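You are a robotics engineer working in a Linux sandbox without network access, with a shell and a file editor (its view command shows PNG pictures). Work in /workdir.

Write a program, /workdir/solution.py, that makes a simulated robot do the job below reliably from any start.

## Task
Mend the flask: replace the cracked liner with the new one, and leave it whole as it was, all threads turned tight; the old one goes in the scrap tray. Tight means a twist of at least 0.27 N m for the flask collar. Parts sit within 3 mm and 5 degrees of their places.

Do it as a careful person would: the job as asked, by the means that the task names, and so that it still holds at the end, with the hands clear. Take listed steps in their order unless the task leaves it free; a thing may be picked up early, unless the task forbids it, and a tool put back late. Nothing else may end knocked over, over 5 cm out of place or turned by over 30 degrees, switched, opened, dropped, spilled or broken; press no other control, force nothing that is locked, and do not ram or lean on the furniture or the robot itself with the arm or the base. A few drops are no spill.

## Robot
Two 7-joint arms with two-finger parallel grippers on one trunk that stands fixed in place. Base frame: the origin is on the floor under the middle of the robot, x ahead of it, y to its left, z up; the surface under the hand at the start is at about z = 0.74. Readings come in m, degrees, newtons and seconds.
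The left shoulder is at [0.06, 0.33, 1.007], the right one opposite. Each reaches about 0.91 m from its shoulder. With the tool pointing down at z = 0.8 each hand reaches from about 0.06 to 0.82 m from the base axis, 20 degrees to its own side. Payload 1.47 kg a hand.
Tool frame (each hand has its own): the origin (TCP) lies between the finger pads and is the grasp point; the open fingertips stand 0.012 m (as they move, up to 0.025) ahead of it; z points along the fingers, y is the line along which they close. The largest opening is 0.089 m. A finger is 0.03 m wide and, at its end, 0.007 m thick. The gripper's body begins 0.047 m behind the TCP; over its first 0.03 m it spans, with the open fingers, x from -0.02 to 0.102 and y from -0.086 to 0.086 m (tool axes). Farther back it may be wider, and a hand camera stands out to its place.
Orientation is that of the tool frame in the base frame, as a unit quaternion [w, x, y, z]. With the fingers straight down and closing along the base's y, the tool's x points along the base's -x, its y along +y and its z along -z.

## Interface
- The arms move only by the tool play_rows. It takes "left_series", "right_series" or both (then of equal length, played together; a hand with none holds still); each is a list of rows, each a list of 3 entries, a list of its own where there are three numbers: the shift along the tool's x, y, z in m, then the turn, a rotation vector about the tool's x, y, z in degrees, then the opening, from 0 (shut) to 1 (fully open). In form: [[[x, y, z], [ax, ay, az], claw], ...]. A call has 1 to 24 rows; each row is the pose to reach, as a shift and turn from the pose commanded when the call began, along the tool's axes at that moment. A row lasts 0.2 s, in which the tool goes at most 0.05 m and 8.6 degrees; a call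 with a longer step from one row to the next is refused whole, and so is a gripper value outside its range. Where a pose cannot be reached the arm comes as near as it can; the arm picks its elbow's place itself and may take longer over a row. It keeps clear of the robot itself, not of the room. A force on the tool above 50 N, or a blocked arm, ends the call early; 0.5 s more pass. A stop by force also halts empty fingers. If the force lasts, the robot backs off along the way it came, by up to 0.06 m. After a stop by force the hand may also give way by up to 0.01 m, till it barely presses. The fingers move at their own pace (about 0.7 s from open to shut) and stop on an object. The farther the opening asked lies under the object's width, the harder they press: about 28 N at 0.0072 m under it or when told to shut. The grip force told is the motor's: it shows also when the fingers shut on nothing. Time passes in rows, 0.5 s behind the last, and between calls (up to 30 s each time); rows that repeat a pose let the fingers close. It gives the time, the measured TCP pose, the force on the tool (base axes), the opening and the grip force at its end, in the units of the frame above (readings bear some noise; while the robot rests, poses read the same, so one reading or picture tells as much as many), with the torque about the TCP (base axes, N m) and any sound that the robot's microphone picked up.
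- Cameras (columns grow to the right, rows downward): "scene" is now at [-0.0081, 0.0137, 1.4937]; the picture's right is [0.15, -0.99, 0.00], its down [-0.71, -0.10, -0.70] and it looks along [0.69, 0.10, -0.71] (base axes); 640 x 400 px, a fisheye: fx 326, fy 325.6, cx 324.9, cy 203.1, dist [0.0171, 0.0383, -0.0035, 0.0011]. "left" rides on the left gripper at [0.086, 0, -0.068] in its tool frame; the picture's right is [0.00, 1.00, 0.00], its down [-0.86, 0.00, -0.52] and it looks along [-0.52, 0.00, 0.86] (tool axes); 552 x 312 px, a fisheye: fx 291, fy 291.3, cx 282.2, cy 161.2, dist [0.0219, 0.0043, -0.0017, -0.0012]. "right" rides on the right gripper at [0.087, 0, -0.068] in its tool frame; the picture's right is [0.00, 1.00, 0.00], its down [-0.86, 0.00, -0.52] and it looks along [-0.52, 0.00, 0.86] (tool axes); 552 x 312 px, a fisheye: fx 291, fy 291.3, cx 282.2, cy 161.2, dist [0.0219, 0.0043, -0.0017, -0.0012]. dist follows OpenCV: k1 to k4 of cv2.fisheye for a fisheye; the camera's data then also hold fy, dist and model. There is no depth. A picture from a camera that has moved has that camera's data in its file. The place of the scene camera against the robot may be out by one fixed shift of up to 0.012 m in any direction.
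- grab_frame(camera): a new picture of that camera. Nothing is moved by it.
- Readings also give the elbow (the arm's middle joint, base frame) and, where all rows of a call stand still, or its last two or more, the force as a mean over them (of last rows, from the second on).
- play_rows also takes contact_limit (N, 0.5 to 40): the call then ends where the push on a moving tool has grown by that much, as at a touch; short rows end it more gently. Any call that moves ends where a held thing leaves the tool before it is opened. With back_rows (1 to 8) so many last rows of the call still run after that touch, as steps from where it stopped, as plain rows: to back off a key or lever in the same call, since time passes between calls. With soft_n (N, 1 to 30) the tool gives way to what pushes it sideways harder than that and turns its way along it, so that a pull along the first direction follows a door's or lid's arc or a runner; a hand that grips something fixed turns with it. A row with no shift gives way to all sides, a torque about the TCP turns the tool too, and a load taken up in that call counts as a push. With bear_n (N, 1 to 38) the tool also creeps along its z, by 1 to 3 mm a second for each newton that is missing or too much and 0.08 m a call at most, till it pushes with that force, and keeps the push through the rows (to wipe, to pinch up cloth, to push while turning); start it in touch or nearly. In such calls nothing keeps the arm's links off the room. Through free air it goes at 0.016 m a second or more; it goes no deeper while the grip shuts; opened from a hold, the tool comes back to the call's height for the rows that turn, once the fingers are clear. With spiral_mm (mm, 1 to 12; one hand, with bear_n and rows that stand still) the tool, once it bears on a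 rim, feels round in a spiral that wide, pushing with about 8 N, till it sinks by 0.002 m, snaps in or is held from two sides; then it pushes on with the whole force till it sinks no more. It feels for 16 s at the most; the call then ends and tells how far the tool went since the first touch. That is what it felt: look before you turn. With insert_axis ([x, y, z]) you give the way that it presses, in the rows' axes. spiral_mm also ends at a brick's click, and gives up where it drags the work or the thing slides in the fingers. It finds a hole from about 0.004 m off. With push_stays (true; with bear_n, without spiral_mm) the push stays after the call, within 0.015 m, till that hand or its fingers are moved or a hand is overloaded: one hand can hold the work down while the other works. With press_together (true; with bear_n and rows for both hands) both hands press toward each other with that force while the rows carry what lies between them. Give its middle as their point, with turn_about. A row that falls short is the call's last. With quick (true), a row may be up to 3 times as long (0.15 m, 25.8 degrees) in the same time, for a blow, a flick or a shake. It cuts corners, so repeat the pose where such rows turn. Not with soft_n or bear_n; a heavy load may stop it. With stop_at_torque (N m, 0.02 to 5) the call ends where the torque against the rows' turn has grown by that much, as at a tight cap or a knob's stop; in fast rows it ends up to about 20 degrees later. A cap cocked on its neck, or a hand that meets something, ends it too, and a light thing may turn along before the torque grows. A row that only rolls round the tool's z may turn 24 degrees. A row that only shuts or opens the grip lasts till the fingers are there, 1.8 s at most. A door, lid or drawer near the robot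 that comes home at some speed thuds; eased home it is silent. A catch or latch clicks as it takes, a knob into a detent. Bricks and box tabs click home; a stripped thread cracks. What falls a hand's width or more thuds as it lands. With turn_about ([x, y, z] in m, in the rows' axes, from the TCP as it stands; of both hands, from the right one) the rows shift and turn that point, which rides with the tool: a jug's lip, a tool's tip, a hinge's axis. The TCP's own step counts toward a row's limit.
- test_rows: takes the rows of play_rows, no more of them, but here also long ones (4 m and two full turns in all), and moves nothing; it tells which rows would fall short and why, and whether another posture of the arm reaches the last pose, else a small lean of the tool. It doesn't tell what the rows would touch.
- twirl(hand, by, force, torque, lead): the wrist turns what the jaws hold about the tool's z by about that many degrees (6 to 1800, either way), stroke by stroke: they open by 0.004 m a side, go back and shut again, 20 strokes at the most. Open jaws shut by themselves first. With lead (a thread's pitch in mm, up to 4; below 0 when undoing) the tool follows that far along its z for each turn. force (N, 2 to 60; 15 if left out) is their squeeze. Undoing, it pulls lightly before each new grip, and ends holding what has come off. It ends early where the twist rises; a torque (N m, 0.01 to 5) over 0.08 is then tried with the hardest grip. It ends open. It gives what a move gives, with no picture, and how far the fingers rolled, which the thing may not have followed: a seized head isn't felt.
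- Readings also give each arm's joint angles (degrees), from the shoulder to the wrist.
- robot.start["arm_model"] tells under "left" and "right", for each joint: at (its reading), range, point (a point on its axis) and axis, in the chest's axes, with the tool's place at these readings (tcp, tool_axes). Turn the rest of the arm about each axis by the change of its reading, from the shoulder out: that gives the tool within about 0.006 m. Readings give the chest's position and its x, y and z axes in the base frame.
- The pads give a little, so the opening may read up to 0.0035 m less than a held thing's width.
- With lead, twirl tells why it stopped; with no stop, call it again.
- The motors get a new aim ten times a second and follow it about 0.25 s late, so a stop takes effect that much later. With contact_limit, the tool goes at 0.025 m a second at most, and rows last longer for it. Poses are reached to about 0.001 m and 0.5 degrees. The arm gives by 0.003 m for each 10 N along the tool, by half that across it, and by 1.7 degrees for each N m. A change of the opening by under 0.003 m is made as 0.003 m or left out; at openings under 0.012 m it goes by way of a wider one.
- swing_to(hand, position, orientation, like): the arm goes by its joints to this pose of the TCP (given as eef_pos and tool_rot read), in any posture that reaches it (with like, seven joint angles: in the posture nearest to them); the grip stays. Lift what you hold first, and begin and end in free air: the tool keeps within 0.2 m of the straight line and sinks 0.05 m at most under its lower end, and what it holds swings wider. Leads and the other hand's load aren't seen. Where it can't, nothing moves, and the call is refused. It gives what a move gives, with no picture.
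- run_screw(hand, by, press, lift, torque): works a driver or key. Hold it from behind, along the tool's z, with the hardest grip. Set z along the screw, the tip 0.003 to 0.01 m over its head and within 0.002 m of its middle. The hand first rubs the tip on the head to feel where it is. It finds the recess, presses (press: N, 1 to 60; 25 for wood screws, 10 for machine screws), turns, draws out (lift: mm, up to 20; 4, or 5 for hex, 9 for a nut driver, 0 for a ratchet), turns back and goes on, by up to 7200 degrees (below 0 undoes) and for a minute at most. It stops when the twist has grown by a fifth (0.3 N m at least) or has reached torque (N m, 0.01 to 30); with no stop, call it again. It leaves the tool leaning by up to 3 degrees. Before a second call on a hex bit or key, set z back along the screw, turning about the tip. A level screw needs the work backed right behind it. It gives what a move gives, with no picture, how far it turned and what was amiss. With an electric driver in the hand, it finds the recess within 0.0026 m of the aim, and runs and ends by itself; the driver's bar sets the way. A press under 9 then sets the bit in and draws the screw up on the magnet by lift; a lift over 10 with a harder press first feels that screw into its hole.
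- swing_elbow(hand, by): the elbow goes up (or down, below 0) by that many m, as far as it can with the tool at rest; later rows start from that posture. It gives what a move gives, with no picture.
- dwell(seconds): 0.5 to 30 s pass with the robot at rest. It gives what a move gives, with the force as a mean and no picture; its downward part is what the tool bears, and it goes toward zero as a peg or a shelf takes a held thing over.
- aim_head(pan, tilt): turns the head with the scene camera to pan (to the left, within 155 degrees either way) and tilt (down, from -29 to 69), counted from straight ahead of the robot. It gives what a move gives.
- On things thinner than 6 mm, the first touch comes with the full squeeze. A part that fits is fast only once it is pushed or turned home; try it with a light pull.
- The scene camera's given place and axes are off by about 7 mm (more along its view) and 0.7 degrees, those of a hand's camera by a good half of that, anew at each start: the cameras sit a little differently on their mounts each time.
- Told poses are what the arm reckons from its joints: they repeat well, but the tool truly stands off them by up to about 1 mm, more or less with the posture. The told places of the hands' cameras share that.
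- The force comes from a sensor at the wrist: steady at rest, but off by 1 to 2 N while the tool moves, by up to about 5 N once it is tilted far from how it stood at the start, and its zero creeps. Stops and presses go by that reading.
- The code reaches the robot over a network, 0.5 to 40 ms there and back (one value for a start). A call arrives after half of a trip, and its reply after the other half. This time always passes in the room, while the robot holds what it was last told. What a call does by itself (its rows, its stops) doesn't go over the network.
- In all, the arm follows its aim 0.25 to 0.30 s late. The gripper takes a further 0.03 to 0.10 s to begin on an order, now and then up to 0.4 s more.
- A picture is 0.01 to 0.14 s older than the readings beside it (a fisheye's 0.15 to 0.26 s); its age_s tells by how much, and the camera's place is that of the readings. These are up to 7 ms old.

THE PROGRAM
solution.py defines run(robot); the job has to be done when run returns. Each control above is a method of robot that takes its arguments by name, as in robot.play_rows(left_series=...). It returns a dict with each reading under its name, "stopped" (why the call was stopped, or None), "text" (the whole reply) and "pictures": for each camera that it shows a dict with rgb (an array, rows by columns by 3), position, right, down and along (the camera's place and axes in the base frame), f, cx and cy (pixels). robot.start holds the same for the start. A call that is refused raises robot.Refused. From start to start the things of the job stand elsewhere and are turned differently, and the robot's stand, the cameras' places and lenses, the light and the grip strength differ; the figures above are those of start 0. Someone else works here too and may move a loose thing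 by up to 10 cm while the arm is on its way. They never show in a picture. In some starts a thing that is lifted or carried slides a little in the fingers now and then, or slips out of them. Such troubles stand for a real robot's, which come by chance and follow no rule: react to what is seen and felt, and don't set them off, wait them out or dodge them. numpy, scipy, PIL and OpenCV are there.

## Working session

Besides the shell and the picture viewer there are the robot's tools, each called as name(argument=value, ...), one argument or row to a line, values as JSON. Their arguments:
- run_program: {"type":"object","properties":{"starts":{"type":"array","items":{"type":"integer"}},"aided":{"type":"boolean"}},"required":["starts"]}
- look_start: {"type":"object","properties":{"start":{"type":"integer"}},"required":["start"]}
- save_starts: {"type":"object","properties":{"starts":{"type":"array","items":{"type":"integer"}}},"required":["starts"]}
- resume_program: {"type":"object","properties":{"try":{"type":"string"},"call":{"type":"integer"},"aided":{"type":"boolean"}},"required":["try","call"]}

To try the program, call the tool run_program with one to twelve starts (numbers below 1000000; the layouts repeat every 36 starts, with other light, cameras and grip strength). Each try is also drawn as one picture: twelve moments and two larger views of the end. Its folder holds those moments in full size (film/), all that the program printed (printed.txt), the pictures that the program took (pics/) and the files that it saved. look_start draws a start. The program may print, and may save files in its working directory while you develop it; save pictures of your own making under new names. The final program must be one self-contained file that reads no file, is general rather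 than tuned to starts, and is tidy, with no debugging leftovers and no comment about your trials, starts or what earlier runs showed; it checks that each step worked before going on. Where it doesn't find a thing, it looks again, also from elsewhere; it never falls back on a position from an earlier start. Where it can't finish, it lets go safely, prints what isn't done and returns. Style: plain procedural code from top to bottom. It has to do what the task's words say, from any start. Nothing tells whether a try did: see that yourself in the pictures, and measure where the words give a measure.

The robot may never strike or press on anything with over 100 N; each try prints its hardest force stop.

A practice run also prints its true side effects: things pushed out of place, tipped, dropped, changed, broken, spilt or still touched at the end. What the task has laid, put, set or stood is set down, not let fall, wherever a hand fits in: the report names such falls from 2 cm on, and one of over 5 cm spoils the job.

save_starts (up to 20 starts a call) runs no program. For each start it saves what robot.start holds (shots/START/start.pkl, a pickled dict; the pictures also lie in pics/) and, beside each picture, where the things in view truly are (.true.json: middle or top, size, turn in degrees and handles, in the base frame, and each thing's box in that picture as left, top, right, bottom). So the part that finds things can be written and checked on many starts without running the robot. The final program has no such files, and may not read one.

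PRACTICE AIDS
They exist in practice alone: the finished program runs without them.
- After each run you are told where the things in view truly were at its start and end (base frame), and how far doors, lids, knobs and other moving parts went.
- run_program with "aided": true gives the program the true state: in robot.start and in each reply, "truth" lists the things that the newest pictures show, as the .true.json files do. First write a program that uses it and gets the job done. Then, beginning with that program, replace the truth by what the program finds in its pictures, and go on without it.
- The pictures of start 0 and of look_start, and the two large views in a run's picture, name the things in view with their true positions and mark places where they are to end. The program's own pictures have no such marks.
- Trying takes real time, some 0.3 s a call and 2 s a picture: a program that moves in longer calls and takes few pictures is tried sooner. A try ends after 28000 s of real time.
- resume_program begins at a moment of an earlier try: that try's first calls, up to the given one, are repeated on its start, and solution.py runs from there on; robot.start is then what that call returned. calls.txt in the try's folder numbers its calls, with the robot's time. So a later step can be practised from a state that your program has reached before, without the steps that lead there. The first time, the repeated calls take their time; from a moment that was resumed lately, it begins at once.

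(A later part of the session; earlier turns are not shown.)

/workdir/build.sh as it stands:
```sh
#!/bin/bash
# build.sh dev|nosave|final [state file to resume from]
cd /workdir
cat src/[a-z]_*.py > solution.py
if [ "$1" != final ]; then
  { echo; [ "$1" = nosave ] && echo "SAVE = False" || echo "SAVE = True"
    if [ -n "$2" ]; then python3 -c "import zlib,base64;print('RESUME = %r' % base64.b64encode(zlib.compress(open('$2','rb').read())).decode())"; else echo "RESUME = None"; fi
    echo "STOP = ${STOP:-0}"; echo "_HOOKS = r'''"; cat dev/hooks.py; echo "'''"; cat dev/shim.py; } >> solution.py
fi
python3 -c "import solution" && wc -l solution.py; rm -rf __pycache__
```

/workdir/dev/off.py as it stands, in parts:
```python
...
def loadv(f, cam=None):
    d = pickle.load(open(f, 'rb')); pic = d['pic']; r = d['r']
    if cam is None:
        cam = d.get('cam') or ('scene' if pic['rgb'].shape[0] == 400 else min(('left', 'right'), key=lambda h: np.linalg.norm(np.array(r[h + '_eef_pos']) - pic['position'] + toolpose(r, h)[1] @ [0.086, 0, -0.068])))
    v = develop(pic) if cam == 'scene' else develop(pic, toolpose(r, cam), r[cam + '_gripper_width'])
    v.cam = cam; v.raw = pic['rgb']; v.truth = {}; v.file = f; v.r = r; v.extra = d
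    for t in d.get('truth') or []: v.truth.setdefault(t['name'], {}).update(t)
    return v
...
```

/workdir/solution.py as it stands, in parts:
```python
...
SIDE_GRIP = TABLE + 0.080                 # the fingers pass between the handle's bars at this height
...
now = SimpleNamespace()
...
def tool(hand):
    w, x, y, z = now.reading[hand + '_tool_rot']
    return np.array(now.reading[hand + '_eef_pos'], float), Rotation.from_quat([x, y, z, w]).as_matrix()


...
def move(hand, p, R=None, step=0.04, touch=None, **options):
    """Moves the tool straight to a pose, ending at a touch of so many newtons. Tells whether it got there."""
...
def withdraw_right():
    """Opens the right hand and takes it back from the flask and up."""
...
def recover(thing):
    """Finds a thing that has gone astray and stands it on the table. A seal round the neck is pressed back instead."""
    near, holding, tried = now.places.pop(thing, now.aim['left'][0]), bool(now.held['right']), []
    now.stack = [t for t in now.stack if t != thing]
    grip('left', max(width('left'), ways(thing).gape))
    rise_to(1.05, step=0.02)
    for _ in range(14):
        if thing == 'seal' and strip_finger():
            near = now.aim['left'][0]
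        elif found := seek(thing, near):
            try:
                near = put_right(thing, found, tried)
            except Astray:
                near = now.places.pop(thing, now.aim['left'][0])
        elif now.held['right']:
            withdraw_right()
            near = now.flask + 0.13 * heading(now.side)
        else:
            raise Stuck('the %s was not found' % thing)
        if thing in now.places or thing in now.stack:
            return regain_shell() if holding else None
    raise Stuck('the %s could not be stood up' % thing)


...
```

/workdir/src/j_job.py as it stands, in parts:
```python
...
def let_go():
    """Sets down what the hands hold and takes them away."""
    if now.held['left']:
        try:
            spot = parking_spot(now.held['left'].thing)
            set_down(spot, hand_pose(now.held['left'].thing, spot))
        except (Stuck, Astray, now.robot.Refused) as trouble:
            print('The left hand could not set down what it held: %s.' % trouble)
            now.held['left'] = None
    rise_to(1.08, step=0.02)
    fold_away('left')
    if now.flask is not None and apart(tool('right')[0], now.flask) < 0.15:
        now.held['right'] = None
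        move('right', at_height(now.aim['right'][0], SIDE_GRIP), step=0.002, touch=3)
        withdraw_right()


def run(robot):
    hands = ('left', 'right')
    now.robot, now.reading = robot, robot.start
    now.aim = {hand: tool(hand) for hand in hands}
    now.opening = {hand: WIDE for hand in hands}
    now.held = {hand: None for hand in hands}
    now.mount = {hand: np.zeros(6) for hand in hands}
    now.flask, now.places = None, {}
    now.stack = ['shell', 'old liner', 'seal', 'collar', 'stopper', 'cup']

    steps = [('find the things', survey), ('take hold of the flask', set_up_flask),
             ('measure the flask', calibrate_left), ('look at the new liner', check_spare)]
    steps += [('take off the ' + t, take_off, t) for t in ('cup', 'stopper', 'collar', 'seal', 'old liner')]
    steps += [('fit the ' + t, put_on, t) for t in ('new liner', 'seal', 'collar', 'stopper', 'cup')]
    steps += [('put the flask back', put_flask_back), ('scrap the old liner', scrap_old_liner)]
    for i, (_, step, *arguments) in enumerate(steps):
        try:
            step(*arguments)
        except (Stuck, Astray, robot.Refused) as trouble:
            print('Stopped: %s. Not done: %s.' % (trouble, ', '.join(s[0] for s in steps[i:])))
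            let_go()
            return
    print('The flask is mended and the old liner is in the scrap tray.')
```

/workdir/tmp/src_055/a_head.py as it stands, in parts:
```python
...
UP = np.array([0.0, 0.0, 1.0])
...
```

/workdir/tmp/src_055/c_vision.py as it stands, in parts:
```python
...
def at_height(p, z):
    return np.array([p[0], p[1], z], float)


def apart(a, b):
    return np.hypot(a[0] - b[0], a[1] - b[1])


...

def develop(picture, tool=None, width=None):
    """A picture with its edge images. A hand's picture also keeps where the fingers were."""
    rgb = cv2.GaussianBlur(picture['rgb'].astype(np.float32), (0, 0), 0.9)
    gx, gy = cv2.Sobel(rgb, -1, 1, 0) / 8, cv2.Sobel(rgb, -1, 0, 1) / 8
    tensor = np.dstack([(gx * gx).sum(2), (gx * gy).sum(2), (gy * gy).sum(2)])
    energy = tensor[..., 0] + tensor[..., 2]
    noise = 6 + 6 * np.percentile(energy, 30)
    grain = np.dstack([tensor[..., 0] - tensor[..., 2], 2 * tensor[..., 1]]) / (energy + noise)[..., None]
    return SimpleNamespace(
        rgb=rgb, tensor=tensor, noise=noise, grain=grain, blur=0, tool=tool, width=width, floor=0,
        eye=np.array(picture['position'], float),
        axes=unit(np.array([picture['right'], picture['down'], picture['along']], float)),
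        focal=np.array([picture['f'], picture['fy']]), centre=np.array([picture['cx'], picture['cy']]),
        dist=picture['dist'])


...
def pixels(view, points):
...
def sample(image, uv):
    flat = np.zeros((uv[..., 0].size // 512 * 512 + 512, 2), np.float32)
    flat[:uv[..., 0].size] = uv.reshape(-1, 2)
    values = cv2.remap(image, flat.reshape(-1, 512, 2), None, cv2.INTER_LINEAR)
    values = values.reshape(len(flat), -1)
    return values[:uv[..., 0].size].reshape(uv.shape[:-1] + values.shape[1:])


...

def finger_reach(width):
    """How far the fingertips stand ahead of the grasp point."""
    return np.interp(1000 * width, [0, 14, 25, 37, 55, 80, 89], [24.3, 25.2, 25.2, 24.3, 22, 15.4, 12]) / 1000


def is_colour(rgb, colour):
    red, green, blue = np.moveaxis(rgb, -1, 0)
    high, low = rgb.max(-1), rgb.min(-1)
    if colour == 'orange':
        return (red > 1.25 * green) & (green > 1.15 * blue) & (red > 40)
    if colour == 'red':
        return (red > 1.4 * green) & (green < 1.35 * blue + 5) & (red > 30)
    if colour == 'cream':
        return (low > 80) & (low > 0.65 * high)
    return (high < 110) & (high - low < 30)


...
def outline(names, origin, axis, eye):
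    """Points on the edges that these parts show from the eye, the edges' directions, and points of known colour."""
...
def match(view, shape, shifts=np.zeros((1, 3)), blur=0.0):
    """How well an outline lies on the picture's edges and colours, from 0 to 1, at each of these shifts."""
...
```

```bash
cd /workdir && ls runs/058_start100; grep -n -i -E "50|force|blocked" runs/058_start100/log.txt | grep -i -E "above|overload|too|limit of|blocked|50 N" | cut -c1-260 | head; echo ---; python3 tmp/stat.py 058 1200 | cut -c1-1300 | head -12
```

```text
calls.txt
film
film.png
log.txt
pics
printed.txt
solution.py
state_0.pkl
state_105.pkl
state_154.pkl
state_179.pkl
state_20.pkl
state_222.pkl
state_250.pkl
state_291.pkl
state_440.pkl
state_483.pkl
state_50.pkl
state_518.pkl
state_553.pkl
state_581.pkl
state_74.pkl
state_83.pkl
v001.pkl
v002.pkl
v003.pkl
v004.pkl
v005.pkl
v006.pkl
v007.pkl
v008.pkl
v009.pkl
v010.pkl
v011.pkl
v012.pkl
v013.pkl
v014.pkl
v015.pkl
v016.pkl
v017.pkl
v018.pkl
v019.pkl
v020.pkl
v021.pkl
v022.pkl
v023.pkl
v024.pkl
v025.pkl
v026.pkl
v027.pkl
v028.pkl
v029.pkl
v030.pkl
v031.pkl
v032.pkl
v033.pkl
v034.pkl
v035.pkl
v036.pkl
v037.pkl
v038.pkl
v039.pkl
v040.pkl
v041.pkl
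v042.pkl
v043.pkl
v044.pkl
v045.pkl
v046.pkl
v047.pkl
v048.pkl
v049.pkl
v050.pkl
v051.pkl
v052.pkl
v053.pkl
v054.pkl
v055.pkl
v056.pkl
v057.pkl
v058.pkl
v059.pkl
v060.pkl
v061.pkl
v062.pkl
v063.pkl
v064.pkl
v065.pkl
v066.pkl
v067.pkl
v068.pkl
v069.pkl
v070.pkl
v071.pkl
v072.pkl
v073.pkl
v074.pkl
45:  229 #142    took stopper 0.0392 [ 36. -11.   2. 132. -12.  50. -89.] [0.2, 0.3, 0.4]
83:  501 #270    took new liner 0.0323 [ -0.  12.  -0. 120.   0.  18.  -0.] [-0.1, 0.0, 0.5]
147:  946 #500    took stopper 0.0392 [ 19.  36.   1.  98.  -1.  46. -90.] [0.3, 0.7, 0.1]
162: 1015 #552    play_rows ['press_top', 'insert', 'put_on'] ['stopped in row 2 (left hand): the force on the tool passed its limit at 50 N (the readings are from after the stop); the commanded pose is now the measured one'] L [0.435, 0.0761, 0.9866] w 0.0 R 
---
100 t1114: off stopper: #117 !! SLIP stopper [0.435 0.079 1.   ] | off stopper: #119 !! recover stopper the stopper left the hand | regain_shell: #154    recovered stopper [0.6173 0.1299 0.566 ] | on seal: #311 !! SLIP seal [0.374 0.471 0.844] | on seal: #313 !! recover seal the seal left the hand | regain_shell: #343    recovered seal [0.3828 0.4571 0.5819] | regain_shell: #366 !! SLIP seal [0.378 0.453 0.862] | regain_shell: #368 !! recover seal the seal left the hand | regain_shell: #399    recovered seal [0.383  0.4574 0.5814]
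101 t619: off cup: #96 !! SLIP cup [0.407 0.122 1.006] | off cup: #97     move, go_to, set_down heard: thud L 0.4006, 0.1327, 1.0047 w 0.0632 R 0.4339, 0.0783, 0.8198 | off cup: #98 !! recover cup the cup left the hand | let_go: #294 == let_go
102 t1080: off cup: #95 !! SLIP cup [0.45  0.094 1.005] | off cup: #97 !! recover cup the cup left the hand | regain_shell: #132    recovered cup [0.3624 0.2622 0.564 ] | off seal: #208 !! SLIP seal [0.445 0.146 0.979] | off seal: #209     move, go_to, set_down heard: thud L 0.4349, 0.1733, 0.9793 w 0.0192 R 0.4491, 0.0919, 0.820 | off seal: #210 !! recover seal the seal left the hand | regain_shell: #268    recovered seal [0.3475 0.4474 0.582 ]
103 t1121: see_stan v19 cup s0.79 e[1.3, -0.3] | on collar: #317 !! SLIP collar [0.451 0.352 0.86 ] | on collar: #319 !! recover collar the collar left the hand | regain_shell: #341    recovered collar [0.4479 0.3524 0.6177] | regain_shell NOT x1 | regain_shell in x5 | on stopper NOT x1 | see_stan v55 cup s0.40 e[1.4, -0.5] | see_stan v57 cup s0.51 e[1.1, -0.3] | see_stan v59 cup s0.61 e[1.3, -0.5] | on cup: #467 !! recover cup the cup does not stand where it should | regain_shell: #489    recovered cup [0.5737 0.2153 0.5634] | see_stan v66 cup s0.70 e[1.4, 0.1] | see_stan v68 cup s0.54 e[1.3, -0.0] | see_stan v70 cup s0.70 e[1.2, -0.4] | regain_shell: #516 !! recover cup the cup does not stand where it should | regain_shell: #538    recovered cup [0.5735 0.2155 0.5634] | see_stan v77 cup s0.70 e[1.4, -0.1]
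104 t1228: see_stan v17 liner s0.80 e[-0.1, 3.1] | look_at_ v18 cup s0.97 e[-0.1, 3.2] | look_at_ v22 collar s0.65 e[-0.6, 2.4] | off collar: #140 !! SLIP collar [0.434 0.081 0.999] | off collar: #142 !! recover collar the collar left the hand | regain_shell: #181    recovered collar [0.3709 0.3767 0.618 ] | look_at_ v27 liner s0.75 e[-1.1, 3.8] | look_at_ v29 liner s0.81 e[-0.5, 3.6] | off old liner: #234 !! SLIP old liner [0.435 0.083 1.049] | off old liner: #235     move, shift_by, take heard: thud L 0.4348, 0.084, 1.0648 w 0.04 R 0.4349, 0.0804, 0.8196 | off old liner: #236 !! recover old liner the old liner left the hand | regain_shell: #275    recovered old liner [0.4329 0.5481 0.732 ] | look_at_ v34 shell s0.77 e[0.4, 2.6] | look_at_ v38 liner s0.84 e[-0.9, 2.9] | look_at_ v42 liner s0.72 e[-0.2, 2.5] | on collar NOT x1 | v46 collar moved[-0.0, -0.5, -0.0] t0.0 ERR[0.4, 2.9, -1.2] t0 | on collar in x2 | v54 cup moved[0.7, 1.0, 0.0] t0.0 ERR[-0.1, 2.6, 0.2] t0 | on cup NOT x1 | on cup in x4 | scrap_old_liner: #544 !! SLIP old liner [0.459 0.137 0.992] | scrap_old_liner: #546 !! recover old liner the old liner left the hand | scrap_old_liner: #612    recovered old liner [0.6343 0.5858 0.
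105 t1069: set_up_flask: #41 !! SLIP flask | on collar: #332 !! SLIP collar [0.436 0.48  0.871] | on collar: #334 !! recover collar the collar left the hand | regain_shell: #355    recovered collar [0.4447 0.4712 0.6176] | regain_shell: #380     move, go_to, insert stopped in row 5 (left hand): the held thing left the tool; the command | regain_shell: #380 !! recover collar the collar left the hand | regain_shell: #401    recovered collar [0.4558 0.3132 0.6265] | on cup NOT x1 | on cup in x2
106 t764: off cup: #97 !! SLIP cup [0.398 0.173 1.005] | off cup: #98     move, go_to, set_down heard: thud L 0.3921, 0.1849, 1.0054 w 0.0636 R 0.4342, 0.079, 0.8202 | off cup: #99     move, go_to, set_down heard: thud, thud L 0.3925, 0.1852, 1.005 w 0.0 R 0.4342, 0.0789, 0.82 | off cup: #99 !! recover cup the cup left the hand | let_go: #337 == let_go
107 t1223: off seal: #185 !! SLIP seal [0.439 0.198 0.976] | off seal: #186     move, go_to, set_down heard: thud L 0.4379, 0.2194, 0.9749 w 0.019 R 0.4357, 0.0769, 0.8197 | off seal: #187 !! recover seal the seal left the hand | regain_shell: #244    recovered seal [0.6515 0.0696 0.5813] | off old liner: #257 !! SLIP old liner [0.438 0.077 0.997] | off old liner: #259 !! recover old liner the old liner left the hand | regain_shell: #300    recovered old liner [0.3886 0.576  0.732 ] | scrap_old_liner: #542 !! SLIP old liner [0.392 0.529 0.973] | scrap_old_liner: #544 !! recover old liner the old liner left the hand | scrap_old_liner: #606    recovered old liner [0.5884 0.4883 0.7318]
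108 t1042: on collar: #317 !! SLIP collar [0.322 0.4   0.857] | on collar: #319 !! recover collar the collar left the hand | regain_shell: #341    recovered collar [0.2973 0.3961 0.6174] | on cup: #441 !! SLIP cup [0.371 0.247 0.869] | on cup: #443 !! recover cup the cup left the hand | regain_shell: #466    recovered cup [0.3527 0.2213 0.5633] | regain_shell NOT x1 | regain_shell in x2
109 t1046: off old liner: #208 !! SLIP old liner [0.457 0.225 1.067] | off old liner: #209     move, go_to, set_down heard: thud L 0.4638, 0.2665, 1.0454 w 0.04 R 0.4335, 0.0759, 0.8205 | off old liner: #210 !! recover old liner the old liner left the hand | regain_shell: #251    recovered old liner [0.491  0.4537 0.732 ] | on collar: #348 !! SLIP collar [0.611 0.152 0.899] | on collar: #350 !! recover collar the collar left the hand | regain_shell: #372    recovered collar [0.6046 0.1469 0.6173] | regain_shell NOT x1 | regain_shell in x2 | see_stan v66 liner s0.53 e[1.4, -3.1]
110 t1391: off collar: #140 !! SLIP collar [0.435 0.08  1.035] | off collar: #142 !! recover collar the collar left the hand | regain_shell: #180    recovered collar [0.3944 0.3673 0.618 ] | off old liner: #236 !! SLIP old liner [0.435 0.079 0.997] | off old liner: #238 !! recover old liner the old liner left the hand | regain_shell: #278    recovered old liner [0.4495 0.5581 0.732 ] | on collar: #380 !! SLIP collar [0.406 0.282 0.92 ] | on collar: #382 !! recover collar the collar left the hand | regain_shell: #502    recovered collar [0.387  0.6075 0.6177] | regain_shell NOT x1
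111 t999: set_up_flask: #41 !! SLIP flask | see_stan v17 liner s0.56 e[-4.1, 0.5] | off collar: #141 !! SLIP collar [0.436 0.082 1.006] | off collar: #143 !! recover collar the collar left the hand | regain_shell: #182    recovered collar [0.3317 0.3668 0.618 ] | see_stan v33 liner s0.56 e[-4.2, 0.5] | on collar NOT x1
```

```bash
cd /workdir && for s in 104 110 111 102; do echo "== $s"; grep -n -E "twirl|twist" runs/058_start$s/log.txt | cut -c1-260; done
```

```text
== 104
47:  212 #138    twirl ['unscrew', 'take', 'take_standing'] ['fingers rolled: -791.0', 'strokes: 6'] L [0.4352, 0.0812, 0.9496] w 0.0715 R [0.4346, 0.0788, 0.8195]
48:  275 #139    twirl ['unscrew', 'take', 'take_standing'] ['fingers rolled: -360.0', 'strokes: 3', 'stopped: it has come off its thread and is still held'] L [0.4347, 0.0809, 0.9583] w 0.0476 R [0.4345, 0.0786, 0.8197]
54:  381 #168    twirl ['unscrew', 'take', 'set_right'] ['fingers rolled: -250.0', 'strokes: 2', 'stopped: it has come off its thread and is still held'] L [0.4345, 0.0809, 0.963] w 0.0489 R [0.4345, 0.0787, 0.8196]
119:  742 #394    twirl ['screw_tight', 'insert', 'put_on'] ['fingers rolled: 950.0', 'strokes: 6'] L [0.4352, 0.0803, 0.9452] w 0.0704 R [0.4347, 0.079, 0.8193]
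120:  805 #395    twirl ['screw_tight', 'insert', 'put_on'] ['fingers rolled: 132.0', 'strokes: 3', 'stopped: the twist at the wrist rose to the torque asked for'] L [0.4354, 0.0798, 0.945] w 0.0708 R [0.4346, 0.0789, 0.8193]
121:  832 #397    play_rows ['stands_twist', 'screw_tight', 'insert'] ['stopped in row 4 (left hand): the torque grew by the amount asked; the commanded pose is now the measured one'] L [0.4351, 0.0799, 0.9451] w 0.0476 R [0.4345, 0.0792, 0.8193]
122:  835 #398    twist True
== 110
47:  219 #138    twirl ['unscrew', 'take', 'take_standing'] ['fingers rolled: -791.0', 'strokes: 6'] L [0.435, 0.0798, 0.9486] w 0.0715 R [0.4339, 0.0782, 0.8201]
48:  282 #139    twirl ['unscrew', 'take', 'take_standing'] ['fingers rolled: -360.0', 'strokes: 3', 'stopped: it has come off its thread and is still held'] L [0.4344, 0.0795, 0.9566] w 0.0475 R [0.4338, 0.0783, 0.8201]
54:  389 #168    twirl ['unscrew', 'take', 'set_right'] ['fingers rolled: -489.0', 'strokes: 9', 'stopped: it has come off its thread and is still held'] L [0.435, 0.0799, 0.9604] w 0.0488 R [0.4337, 0.0779, 0.8198]
149: 1084 #545    twirl ['screw_tight', 'insert', 'put_on'] ['fingers rolled: 950.0', 'strokes: 6'] L [0.4358, 0.078, 0.9442] w 0.0712 R [0.4326, 0.0755, 0.8204]
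150: 1149 #546    twirl ['screw_tight', 'insert', 'put_on'] ['fingers rolled: 131.0', 'strokes: 3', 'stopped: the twist at the wrist rose to the torque asked for'] L [0.4344, 0.0779, 0.944] w 0.0715 R [0.4327, 0.0755, 0.8204]
151: 1176 #548    play_rows ['stands_twist', 'screw_tight', 'insert'] ['stopped in row 4 (left hand): the torque grew by the amount asked; the commanded pose is now the measured one'] L [0.4339, 0.0781, 0.9441] w 0.0475 R [0.4326, 0.0758, 0.8204]
152: 1178 #549    twist True
== 111
48:  207 #139    twirl ['unscrew', 'take', 'take_standing'] ['fingers rolled: -791.0', 'strokes: 6'] L [0.4362, 0.0818, 0.9498] w 0.0716 R [0.4343, 0.0783, 0.8202]
49:  269 #140    twirl ['unscrew', 'take', 'take_standing'] ['fingers rolled: -360.0', 'strokes: 3', 'stopped: it has come off its thread and is still held'] L [0.4361, 0.0822, 0.9572] w 0.0477 R [0.4343, 0.0781, 0.8202]
55:  375 #169    twirl ['unscrew', 'take', 'set_right'] ['fingers rolled: -491.0', 'strokes: 6', 'stopped: it has come off its thread and is still held'] L [0.436, 0.0822, 0.9608] w 0.0488 R [0.4342, 0.0783, 0.8202]
112:  706 #373    twirl ['screw_tight', 'insert', 'put_on'] ['fingers rolled: 950.0', 'strokes: 6'] L [0.4354, 0.0836, 0.9446] w 0.0728 R [0.4338, 0.0796, 0.8204]
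113:  770 #374    twirl ['screw_tight', 'insert', 'put_on'] ['fingers rolled: 109.0', 'strokes: 3', 'stopped: the twist at the wrist rose to the torque asked for'] L [0.4357, 0.0837, 0.9441] w 0.0728 R [0.4337, 0.0795, 0.8205]
114:  796 #376    play_rows ['stands_twist', 'screw_tight', 'insert'] ['stopped in row 5 (left hand): the torque grew by the amount asked; the commanded pose is now the measured one'] L [0.4356, 0.084, 0.9442] w 0.0477 R [0.4338, 0.0798, 0.8205]
115:  799 #377    twist True
== 102
55:  282 #165    twirl ['unscrew', 'take', 'take_standing'] ['fingers rolled: -791.0', 'strokes: 6'] L [0.4507, 0.0941, 0.9493] w 0.0719 R [0.4504, 0.0936, 0.82]
56:  345 #166    twirl ['unscrew', 'take', 'take_standing'] ['fingers rolled: -360.0', 'strokes: 3', 'stopped: it has come off its thread and is still held'] L [0.4508, 0.0942, 0.9567] w 0.0487 R [0.4506, 0.0936, 0.82]
119:  776 #408    twirl ['screw_tight', 'insert', 'put_on'] ['fingers rolled: 950.0', 'strokes: 6'] L [0.4498, 0.0932, 0.9437] w 0.0707 R [0.449, 0.091, 0.82]
120:  840 #409    twirl ['screw_tight', 'insert', 'put_on'] ['fingers rolled: 131.0', 'strokes: 3', 'stopped: the twist at the wrist rose to the torque asked for'] L [0.4505, 0.0926, 0.9428] w 0.0707 R [0.449, 0.0911, 0.82]
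121:  867 #411    play_rows ['stands_twist', 'screw_tight', 'insert'] ['stopped in row 5 (left hand): the torque grew by the amount asked; the commanded pose is now the measured one'] L [0.4494, 0.0929, 0.9431] w 0.0471 R [0.4489, 0.0913, 0.82]
122:  870 #412    twist True
```

```bash
cd /workdir && sed -n 155,168p runs/058_start100/log.txt | cut -c1-330; sed -n 545,556p runs/058_start100/calls.txt | cut -c1-300; grep -c "passed its limit" runs/05[0-9]_start*/log.txt | grep -v ":0"
```

```text
  980 #528    search v64 cup 1 0.13 [0.332  0.2394 0.564 ] score 0.95 err [-2.  -0.6  0. ] tilt 0 see_standing
  983 #531    search v65 cup 1 0.01 [0.3326 0.2394 0.564 ] score 0.96 err [-1.4 -0.6  0. ] tilt 0 see_standing
  990 #535    took cup 0.0564 [  21.   -9.   -3.  166.   -1.   23. -139.] [0.3, 1.1, 0.0]
 1000 #544    held v66 cup moved [-0.1 -0.1  0. ] tilt 0.0 err [-0.8 -1.3 -0.1] tilt 0
 1002 #546    touch ['shift_by', 'lower_in'] [0.4357, 0.0765, 0.9492]
 1006 #546    lower_in True 1 [ 1.1 -4.4  0.2]
 1011 #551    touch ['press_top', 'insert'] [0.4352, 0.0761, 0.9865]
 1015 #552    play_rows ['press_top', 'insert', 'put_on'] ['stopped in row 2 (left hand): the force on the tool passed its limit at 50 N (the readings are from after the stop); the commanded pose is now the measured one'] L [0.435, 0.0761, 0.9866] w 0.0 R [0.4331, 0.0746, 0.82]
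 1017 #553    press_top True
 1017 #553 == put_flask_back
 1022 #556 == regain_shell
 1022 #556 == carry_flask [0.552 0.024 0.74 ] 215.22306780481082
 1026 #559    shell 0.0799 227 [-29.  64.  61. 142. 162.  63. 128.]
 1030 #563    touch ['<genexpr>', 'carry_flask'] [0.5458, 0.015, 0.82]
545 1002.1 s play_rows
546 1005.9 s play_rows
547 1006.9 s play_rows
548 1008.9 s play_rows
549 1009.6 s play_rows
550 1011.0 s play_rows
551 1015.0 s play_rows
552 1015.7 s play_rows
553 1016.9 s play_rows
554 1017.8 s play_rows
555 1020.6 s swing_to
556 1022.2 s play_rows
runs/058_start100/log.txt:1
```

```bash
cd /workdir && cat tmp/hooks_base.py | head -150; cat dev/shim.py; cat tmp/sv.py
```

```text
_wrap('look', lambda r, c: None)
_STAGES = ('survey', 'set_up_flask', 'calibrate_left', 'check_spare', 'take_off', 'put_on', 'put_flask_back', 'scrap_old_liner')
for _n in _STAGES + ('stand', 'carry_flask', 'let_go'): _before(_n)
def _key(name, p): return min(('old liner', 'new liner'), key=lambda k: 9 if _true(k) is None else apart(_true(k), p)) if name == 'liner' else name
def _h_search(r, views, names, middle, radius, *a):
    _log('   search v%d' % _D.n, names[-1], len(views), radius, np.round(r[0], 4), 'score %.2f' % r[1], _err(_key(names[-1], r[0]), r[0]), _ins.stack(0)[2].function)
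_wrap('search', _h_search)
def _h_free(r, views, thing, *a):
    t = _D.truth.get(_TN[thing], {})
    _log('   free v%d' % _D.n, thing, len(views), np.round(r.middle, 4), 'elev %.0f brg %.0f score %.2f w %.0f' % (np.degrees(np.arcsin(r.axis[2])), bearing(r.axis), r.score, r.weight), 'true', t.get('centre'), t.get('tilt'))
_wrap('search_freely', _h_free)
_wrap('mounting_error', lambda r, *a: _log('   mount', np.round(r[0][:3] * 1000, 1), np.round(r[0][3:], 2), r[1], 'score %.2f' % r[2], _err('cup', r[1])))
def _h_held():
    h = now.held['left']; o, a = h.origin.copy(), h.axis.copy(); _see_held(); p, R = tool('left'); k = ways(h.thing).grip - 0.015
    _log('   held v%d' % _D.n, h.thing, 'moved', np.round((h.origin + k * h.axis - o - k * a) * 1000, 1), 'tilt %.1f' % np.degrees(np.arccos(min(a @ h.axis, 1))), _err(h.thing, p + R @ h.origin, R @ h.axis))
_see_held, see_held = see_held, _h_held
_wrap('handle_bearing', lambda r, *a: _log('   handle', r, 'true', (_D.truth.get('flask shell', {}).get('yaw', -181) + 180)))
_wrap('find_tray', lambda r, *a: _log('   tray', r.middle, r.bearing, 'score %.2f' % r.score))
_wrap('note_held', lambda r, *a: _log('   took', a[0], width('left'), np.round(now.reading['left_joint angles']), now.reading['left_force']))
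_wrap('hold_shell', lambda r, d: _log('   shell', width('right'), round(now.side), np.round(now.reading['right_joint angles'])))
_wrap('swing', lambda r, h, *a: _log('   swing', r, h, np.round(now.reading[h + '_joint angles'])) if not r else None)
_wrap('stands_twist', lambda r: _log('   twist', r))
_wrap('load', lambda r: _log('   load', r))
_wrap('lower_in', lambda r, t, n: _log('   lower_in', r, n, np.round((held_origin() - now.flask) * 1000, 1)))
_wrap('press_top', lambda r, t, o: _log('   press_top', r))
_wrap('best_grip', lambda r, t, f, *a: _log('   grip', a[1:], r and (np.round(r[0], 3), 'brg %.0f lean %.0f need %.0f' % (bearing(r[1][:, 0]), np.degrees(np.arcsin(r[1][2, 0])), lean_to_stand(f.axis @ r[1])), r[2])))
_wrap('set_down', lambda r, *a: _log('   set_down', np.round(tool('left')[0], 4), np.round(now.reading['left_joint angles'])))
def _h_recover(thing):
    _log('!! recover', thing, _sys.exc_info()[1]); _recover(thing); _log('   recovered', thing, now.places.get(thing))
import sys as _sys
_recover, recover = recover, _h_recover
for _n in _STAGES: _stage(_n)


# ================= DEV SHIM (not part of the final program)
import pickle as _pk, inspect as _ins, traceback as _tb
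np.set_printoptions(precision=4, suppress=True, linewidth=200)
_D = SimpleNamespace(n=0, truth={}, log=[], calls=0)
_TN = {'shell': 'flask shell', 'collar': 'flask collar', 'cup': 'flask cup', 'stopper': 'stopper', 'seal': 'neck seal', 'old liner': 'cracked liner', 'new liner': 'new liner', 'liner': 'cracked liner'}
def _log(*a):
    _D.log.append('%5.0f #%d ' % (now.reading['t'] if hasattr(now, 'reading') else 0, _D.calls) + ' '.join(str(x) for x in a))
def _true(key):
    t = _D.truth.get(_TN[key])
    if t is None or 'centre' not in t: return None
    pr = np.array(PARTS[key.split()[-1]]['profile']); c = np.array(t['centre'], float)
    if key == 'shell': c = c + 0.022 * heading(t['yaw'])
    return at_height(c, (t['centre'][2] + sum(t['foot_top_z'])) / 3 - (pr[0, 1] + pr[-1, 1]) / 2000)
def _err(key, p, axis=UP):
    t = _true(key); pr = np.array(PARTS[key.split()[-1]]['profile']); mid = (pr[0, 1] + pr[-1, 1]) / 2000
    return 'no truth' if t is None else 'err %s tilt %s' % (np.round((p + mid * (axis - UP) - t) * 1000, 1), _D.truth[_TN[key]].get('tilt'))
class _End(BaseException): pass
class _Robot:
    def __init__(s, r): s.r = r; s.start = {**RESUME['start'], **r.start} if RESUME else r.start; s.Refused = r.Refused
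    def __getattr__(s, k):
        f = getattr(s.r, k)
        def g(**kw):
            who = [x.function for x in _ins.stack(0)[1:6] if not x.function.startswith('_') and x.function != 'w']
            try: r = f(**kw)
            except s.r.Refused as e:
                _log('REFUSED', k, who, str(e)[:200], kw.get('position')); raise
            _D.calls += 1
            if k == 'grab_frame':
                _D.truth = {}
                for t in r.get('truth') or []: _D.truth.setdefault(t['name'], {}).update(t)
                _D.n += 1; pic = r['pictures'][kw['camera']]
                st = {a: getattr(now, a, None) for a in ('flask', 'stack', 'places', 'side', 'handle', 'mount')}
                st['held'] = vars(now.held['left']) if now.held['left'] else None
                if SAVE: _pk.dump(dict(pic=pic, r={a: v for a, v in now.reading.items() if a not in ('pictures', 'truth')}, truth=r.get('truth'), cam=kw['camera'], who=who, state=st), open('v%03d.pkl' % _D.n, 'wb'))
            else:
                x = [l for l in r['text'].split('\n') if not l.startswith(('t:', 'left', 'right', 'chest', 'head pan', 'truth', 'hardest', 'stops so'))]
                x = [l.replace('the force on the tool changed by as much as was asked', 'TOUCH').replace('; the call ended there', '').replace("; the commanded pose now lies on the row's line, as far along as the tool got", '')[:260] for l in x if l]
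                if x and x[0].endswith('TOUCH') and len(x) == 1: _log('   touch', who[1:3], r['left_eef_pos' if 'left' in x[0] else 'right_eef_pos'])
                elif x: _log('  ', k, who[:3], x, 'L', r['left_eef_pos'], 'w', r['left_gripper_width'], 'R', r['right_eef_pos'])
            return r
        return g
def _wrap(name, after):
    f = globals()[name]
    def w(*a, **k):
        r = f(*a, **k)
        try: after(r, *a, **k)
        except Exception as e: _log('HOOK', name, repr(e))
        return r
    globals()[name] = w
def _before(name):
    f = globals()[name]
    def w(*a, **k):
        _log('==', name, *[np.round(x, 3) if isinstance(x, np.ndarray) else x for x in a]); return f(*a, **k)
    globals()[name] = w
def _stage(name):
    f = globals()[name]
    def w(*a, **k):
        if _D.depth: return f(*a, **k)
        _D.stage += 1
        if RESUME and _D.stage < RESUME['stage']: return
        if RESUME and _D.stage == RESUME['stage']:
            vars(now).update(RESUME['now']); _D.calls = RESUME['calls']; now.robot.start = RESUME['start']; _D.n = RESUME['n']
        if STOP and _D.stage >= STOP: raise _End()
        st = {a: v for a, v in vars(now).items() if a not in ('robot', 'reading')}
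        _pk.dump(dict(now=st, stage=_D.stage, calls=_D.calls, n=_D.n, start={a: v for a, v in now.robot.start.items() if a not in ('pictures', 'truth')}), open('state_%d.pkl' % _D.calls, 'wb'))
        _D.depth += 1
        try: return f(*a, **k)
        finally: _D.depth -= 1
    globals()[name] = w
_D.depth = _D.stage = 0
if RESUME:
    import zlib as _z, base64 as _b
    RESUME = _pk.loads(_z.decompress(_b.b64decode(RESUME)))
exec(_HOOKS)
_run = run
def run(robot):
    try: _run(_Robot(robot))
    except _End: pass
    except Exception: _log(_tb.format_exc()); print(_tb.format_exc()[-200:])
    open('log.txt', 'w').write('\n'.join(_D.log) + '\n')
# sv.py run n1 n2 ... : sheet of saved views
exec(open('/workdir/dev/off.py').read())
ims=[]
for a in sys.argv[1:]:
    if not a.isdigit(): run=a; continue
    v=loadv('/workdir/runs/%s/v%03d.pkl'%(run,int(a))); ims.append(label(cv2.resize(v.raw[:,:,::-1],(552,312)),run[4:]+' v'+a))
sheet(ims,width=1660)
```

```bash
cd /workdir && python3 tmp/sv.py 058_start103 19 54 55 57 59 66 68 70 77 && grep -E "search v(19|5[4-9]|6[5-9]|7[0-7]) " runs/058_start103/log.txt | cut -c1-150
```

```text
  165 #105    search v19 cup 1 0.01 [0.5733 0.2157 0.564 ] score 0.79 err [ 1.3 -0.3  0. ] tilt 0 see_standing
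  844 #452    search v54 cup 1 0.13 [0.5736 0.2156 0.564 ] score 0.90 err [ 1.6 -0.4  0. ] tilt 0 see_standing
  847 #455    search v55 cup 1 0.01 [0.5734 0.2155 0.564 ] score 0.40 err [ 1.4 -0.5  0. ] tilt 0 see_standing
  850 #458    search v56 cup 1 0.13 [0.5733 0.2156 0.564 ] score 0.89 err [ 1.3 -0.4  0. ] tilt 0 see_standing
  853 #461    search v57 cup 1 0.01 [0.5731 0.2157 0.564 ] score 0.51 err [ 1.1 -0.3  0. ] tilt 0 see_standing
  856 #464    search v58 cup 1 0.13 [0.5736 0.2156 0.564 ] score 0.90 err [ 1.6 -0.4  0. ] tilt 0 see_standing
  859 #467    search v59 cup 1 0.01 [0.5733 0.2155 0.564 ] score 0.61 err [ 1.3 -0.5  0. ] tilt 0 see_standing
  914 #501    search v65 cup 1 0.13 [0.5734 0.2156 0.5634] score 0.91 err [ 1.4 -0.4 -0.6] tilt 0 see_standing
  917 #504    search v66 cup 1 0.01 [0.5734 0.2161 0.5634] score 0.70 err [ 1.4  0.1 -0.6] tilt 0 see_standing
  920 #507    search v67 cup 1 0.13 [0.5735 0.2157 0.5634] score 0.90 err [ 1.5 -0.3 -0.6] tilt 0 see_standing
  923 #510    search v68 cup 1 0.01 [0.5733 0.216  0.5634] score 0.54 err [ 1.3 -0.  -0.6] tilt 0 see_standing
  926 #513    search v69 cup 1 0.13 [0.5736 0.2156 0.5634] score 0.90 err [ 1.6 -0.4 -0.6] tilt 0 see_standing
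  929 #516    search v70 cup 1 0.01 [0.5732 0.2156 0.5634] score 0.70 err [ 1.2 -0.4 -0.6] tilt 0 see_standing
  979 #544    search v75 stopper 1 0.005 [0.4394 0.0764 0.74  ] score 0.77 err [ 0.4 -0.6 -0. ] tilt 0 look_at_top
  985 #550    search v76 cup 1 0.13 [0.5734 0.2156 0.5634] score 0.90 err [ 1.4 -0.4 -0.6] tilt 0 see_standing
  988 #553    search v77 cup 1 0.01 [0.5734 0.2159 0.5634] score 0.70 err [ 1.4 -0.1 -0.6] tilt 0 see_standing
```

View /workdir/tmp/m.png

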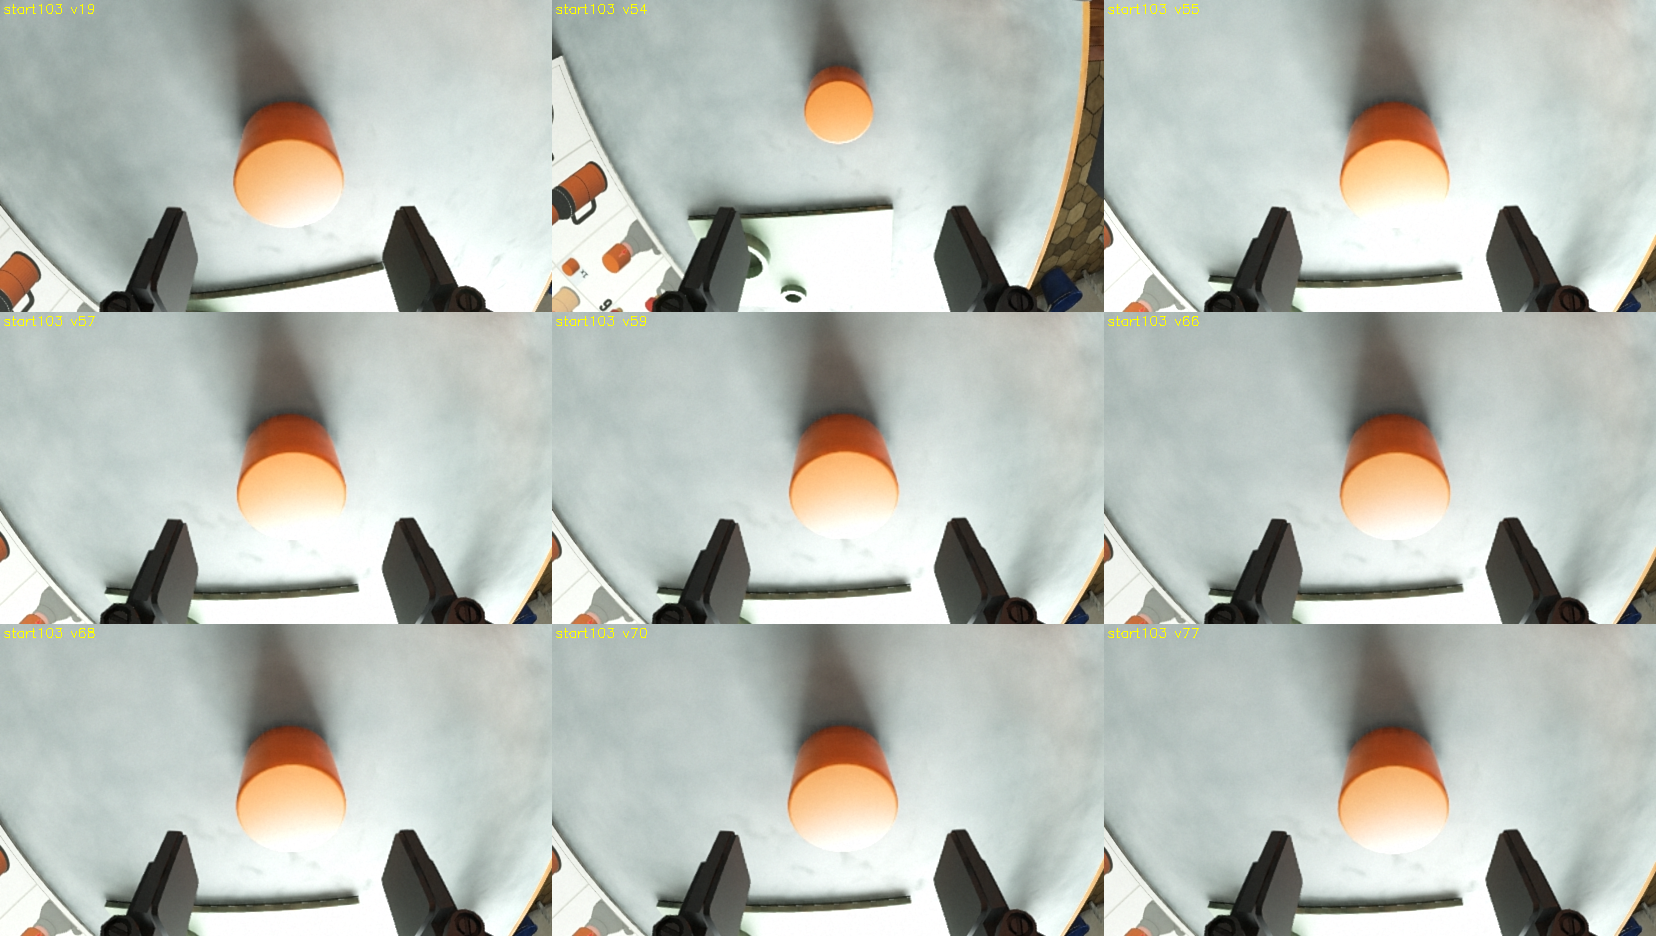

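```bash
cd /workdir && cat dev/off.py | head -40; cat > tmp/t1.py <<'E'
exec(open('/workdir/dev/off.py').read())
for n in (55,57,68):
    v=loadv('/workdir/runs/058_start103/v%03d.pkl'%n)
    o=np.array([0.5734,0.2155,0.564])
    sh=outline(['cup'],o,UP,v.eye)
    print(n, match(v,sh), match(v,(sh[0],sh[1],[])))
    for c,s in sh[2]:
        if len(s): print(sample(v.rgb,pixels(v,s)).astype(int).tolist())
E
python3 tmp/t1.py
```

```text
# offline harness
import pickle, glob, sys
for f in ('a_head', 'b_parts', 'c_vision', 'd_find'): exec(open('/workdir/src/%s.py' % f).read())
np.set_printoptions(precision=4, suppress=True, linewidth=200)
TN = {'shell': 'flask shell', 'collar': 'flask collar', 'cup': 'flask cup', 'stopper': 'stopper', 'seal': 'neck seal', 'old': 'cracked liner', 'new': 'new liner'}
def toolpose(r, h):
    w, x, y, z = r[h + '_tool_rot']
    return np.array(r[h + '_eef_pos'], float), Rotation.from_quat([x, y, z, w]).as_matrix()
def loadv(f, cam=None):
    d = pickle.load(open(f, 'rb')); pic = d['pic']; r = d['r']
    if cam is None:
        cam = d.get('cam') or ('scene' if pic['rgb'].shape[0] == 400 else min(('left', 'right'), key=lambda h: np.linalg.norm(np.array(r[h + '_eef_pos']) - pic['position'] + toolpose(r, h)[1] @ [0.086, 0, -0.068])))
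    v = develop(pic) if cam == 'scene' else develop(pic, toolpose(r, cam), r[cam + '_gripper_width'])
    v.cam = cam; v.raw = pic['rgb']; v.truth = {}; v.file = f; v.r = r; v.extra = d
    for t in d.get('truth') or []: v.truth.setdefault(t['name'], {}).update(t)
    return v
def true_origin(v, key):
    t = v.truth.get(TN[key])
    if t is None or 'centre' not in t: return None
    name = 'liner' if key in ('old', 'new') else key
    pr = np.array(PARTS[name]['profile'])
    c = np.array(t['centre'], float)
    if key == 'shell': c = c + 0.022 * heading(t['yaw'])
    zc = (t['centre'][2] + t['foot_top_z'][0] + t['foot_top_z'][1]) / 3
    return at_height(c, zc - (pr[0, 1] + pr[-1, 1]) / 2000)
def draw(v, shapes, sc=3, crop=True, pad=25):
    im = cv2.resize(v.raw[:, :, ::-1], None, fx=sc, fy=sc, interpolation=cv2.INTER_CUBIC)
    al = []
    for s in shapes:
        uv = pixels(v, s[0]); ok = in_sight(v, s[0]); al.append(uv[ok])
        for (a, b), o in zip(uv, ok):
            cv2.circle(im, (int((a + 0.5) * sc), int((b + 0.5) * sc)), 1, (0, 255, 0) if o else (255, 0, 255), -1)
    if crop and len(np.concatenate(al)):
        al = np.concatenate(al); lo = np.maximum(al.min(0) - pad, 0) * sc; hi = (al.max(0) + pad) * sc
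        im = im[int(lo[1]):int(hi[1]), int(lo[0]):int(hi[0])]
    return im
def sheet(ims, out='/workdir/tmp/m.png', width=1900):
    rows, row, w = [], [], 0
    for i in ims:
        if w + i.shape[1] > width and row: rows.append(row); row, w = [], 0
55 [0.0828] [0.1517]
[[155, 65, 26], [150, 68, 32], [159, 93, 62], [184, 164, 150], [201, 211, 208], [203, 97, 46], [199, 104, 68], [177, 80, 43], [161, 68, 29]]
[[254, 209, 147], [254, 206, 143], [254, 212, 153], [253, 223, 175], [254, 244, 213], [254, 254, 243], [254, 254, 254], [253, 254, 254], [254, 254, 244], [254, 245, 214], [254, 228, 181], [254, 217, 158]]
57 [0.0945] [0.1541]
[[153, 64, 26], [147, 67, 30], [155, 93, 62], [171, 161, 152], [193, 203, 199], [197, 94, 42], [192, 100, 64], [171, 76, 39], [159, 66, 27]]
[[254, 204, 143], [254, 201, 140], [254, 206, 148], [254, 217, 169], [254, 236, 205], [254, 253, 236], [254, 254, 250], [254, 254, 251], [254, 254, 237], [254, 238, 209], [254, 223, 177], [254, 210, 153]]
68 [0.1287] [0.1716]
[[148, 62, 25], [143, 66, 31], [149, 89, 60], [173, 161, 150], [191, 201, 197], [190, 91, 42], [183, 98, 64], [169, 76, 39], [154, 65, 27]]
[[254, 200, 141], [254, 198, 137], [254, 202, 146], [254, 214, 168], [254, 232, 202], [254, 250, 234], [254, 254, 246], [254, 254, 247], [254, 250, 233], [254, 234, 205], [254, 218, 174], [254, 207, 152]]
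```

```bash
cd /workdir && cp -r src tmp/src_058 && python3 - <<'E'
def sub(f,a,b):
    s=open('src/'+f).read(); assert s.count(a)==1,(f,a,s.count(a)); open('src/'+f,'w').write(s.replace(a,b))
sub('c_vision.py',"""    high, low = rgb.max(-1), rgb.min(-1)
    if colour == 'orange':""","""    red = red + 50 * (red > 245)          # in a glare it is brighter than the camera can tell
    high, low = rgb.max(-1), rgb.min(-1)
    if colour == 'orange':""")
sub('j_job.py',"""    if now.flask is not None and apart(tool('right')[0], now.flask) < 0.15:
        now.held['right'] = None
        move('right', at_height(now.aim['right'][0], SIDE_GRIP), step=0.002, touch=3)
        withdraw_right()
""","""    if now.held['right']:
        now.held['right'] = None
        move('right', at_height(now.aim['right'][0], SIDE_GRIP), step=0.002, touch=3)
    if now.side is not None and apart(tool('right')[0], now.flask) < 0.15:
        withdraw_right()
""")
sub('j_job.py',"    now.flask, now.places = None, {}\n","    now.flask, now.side, now.places = None, None, {}\n")
sub('j_job.py',"        except (Stuck, Astray, robot.Refused) as trouble:\n            print('Stopped","        except Exception as trouble:\n            print('Stopped")
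sub('j_job.py',"        except (Stuck, Astray, now.robot.Refused) as trouble:\n","        except Exception as trouble:\n")
E
python3 tmp/t1.py | grep -v '^\[\['; ./build.sh final; awk 'length>120{print FILENAME": "FNR}' solution.py
cat > tmp/unused.py <<'E'
import ast,collections
src=open('/workdir/solution.py').read(); t=ast.parse(src)
uses=collections.Counter(n.id for n in ast.walk(t) if isinstance(n,ast.Name) and isinstance(n.ctx,ast.Load))
for n in t.body:
    names=[n.name] if isinstance(n,(ast.FunctionDef,ast.ClassDef)) else [x.id for g in n.targets for x in ast.walk(g) if isinstance(x,ast.Name)] if isinstance(n,ast.Assign) else [(a.asname or a.name) for a in n.names] if isinstance(n,(ast.Import,ast.ImportFrom)) else []
    for k in names:
        if not uses[k]: print('unused top',k)
import builtins
top={k for n in t.body for k in ([n.name] if isinstance(n,(ast.FunctionDef,ast.ClassDef)) else [x.id for g in n.targets for x in ast.walk(g) if isinstance(x,ast.Name)] if isinstance(n,ast.Assign) else [(a.asname or a.name) for a in n.names] if isinstance(n,(ast.Import,ast.ImportFrom)) else [])}
for f in t.body:
    if isinstance(f,ast.FunctionDef):
        st={n.id for n in ast.walk(f) if isinstance(n,ast.Name) and isinstance(n.ctx,ast.Store)}|{a.arg for a in ast.walk(f) if isinstance(a,ast.arg)}|{n.name for n in ast.walk(f) if isinstance(n,(ast.FunctionDef,ast.ExceptHandler)) and n is not f and n.name}
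        ld={n.id for n in ast.walk(f) if isinstance(n,ast.Name) and isinstance(n.ctx,ast.Load)}
        if st-ld-{'_'}: print(f.name,'unused',st-ld-{'_'})
        if ld-st-top-set(dir(builtins)): print(f.name,'UNDEFINED',ld-st-top-set(dir(builtins)))
        if st&top: print(f.name,'shadows',st&top)
att=collections.Counter((n.attr,type(n.ctx).__name__) for n in ast.walk(t) if isinstance(n,ast.Attribute))
kws={k.arg for n in ast.walk(t) if isinstance(n,ast.Call) and getattr(n.func,'id','')=='SimpleNamespace' for k in n.keywords if k.arg}
print('unused attrs',[a for a in kws|{a for a,c in att if c=='Store'} if not att[a,'Load']])
E
python3 tmp/unused.py; grep -n -i -E "truth|open\(|print\(|trial|start [0-9]|debug" solution.py | cut -c1-150
```

```text
55 [0.1448] [0.1517]
57 [0.1471] [0.1541]
68 [0.1638] [0.1716]
1708 solution.py
unused top run
develop shadows {'width', 'tool'}
finger_reach shadows {'width'}
unused attrs []
1675:            print('The left hand could not set down what it held: %s.' % trouble)
1705:            print('Stopped: %s. Not done: %s.' % (trouble, ', '.join(s[0] for s in steps[i:])))
1708:    print('The flask is mended and the old liner is in the scrap tray.')
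```

```bash
cd /workdir && python3 - <<'E'
def sub(f,a,b):
    s=open('src/'+f).read(); assert s.count(a)==1,(f,a,s.count(a)); open('src/'+f,'w').write(s.replace(a,b))
sub('c_vision.py',"def develop(picture, tool=None, width=None):","def develop(picture, pose=None, opening=None):")
sub('c_vision.py',"tool=tool, width=width,","tool=pose, width=opening,")
sub('c_vision.py',"def finger_reach(width):","def finger_reach(opening):")
sub('c_vision.py',"np.interp(1000 * width, [0, 14","np.interp(1000 * opening, [0, 14")
E
./build.sh final; python3 tmp/unused.py; awk 'length>120{print FILENAME": "FNR}' solution.py; md5sum solution.py
```

```text
1708 solution.py
unused top run
unused attrs []
298e78dbf31d16727be6449eda5ad1e0  solution.py
```

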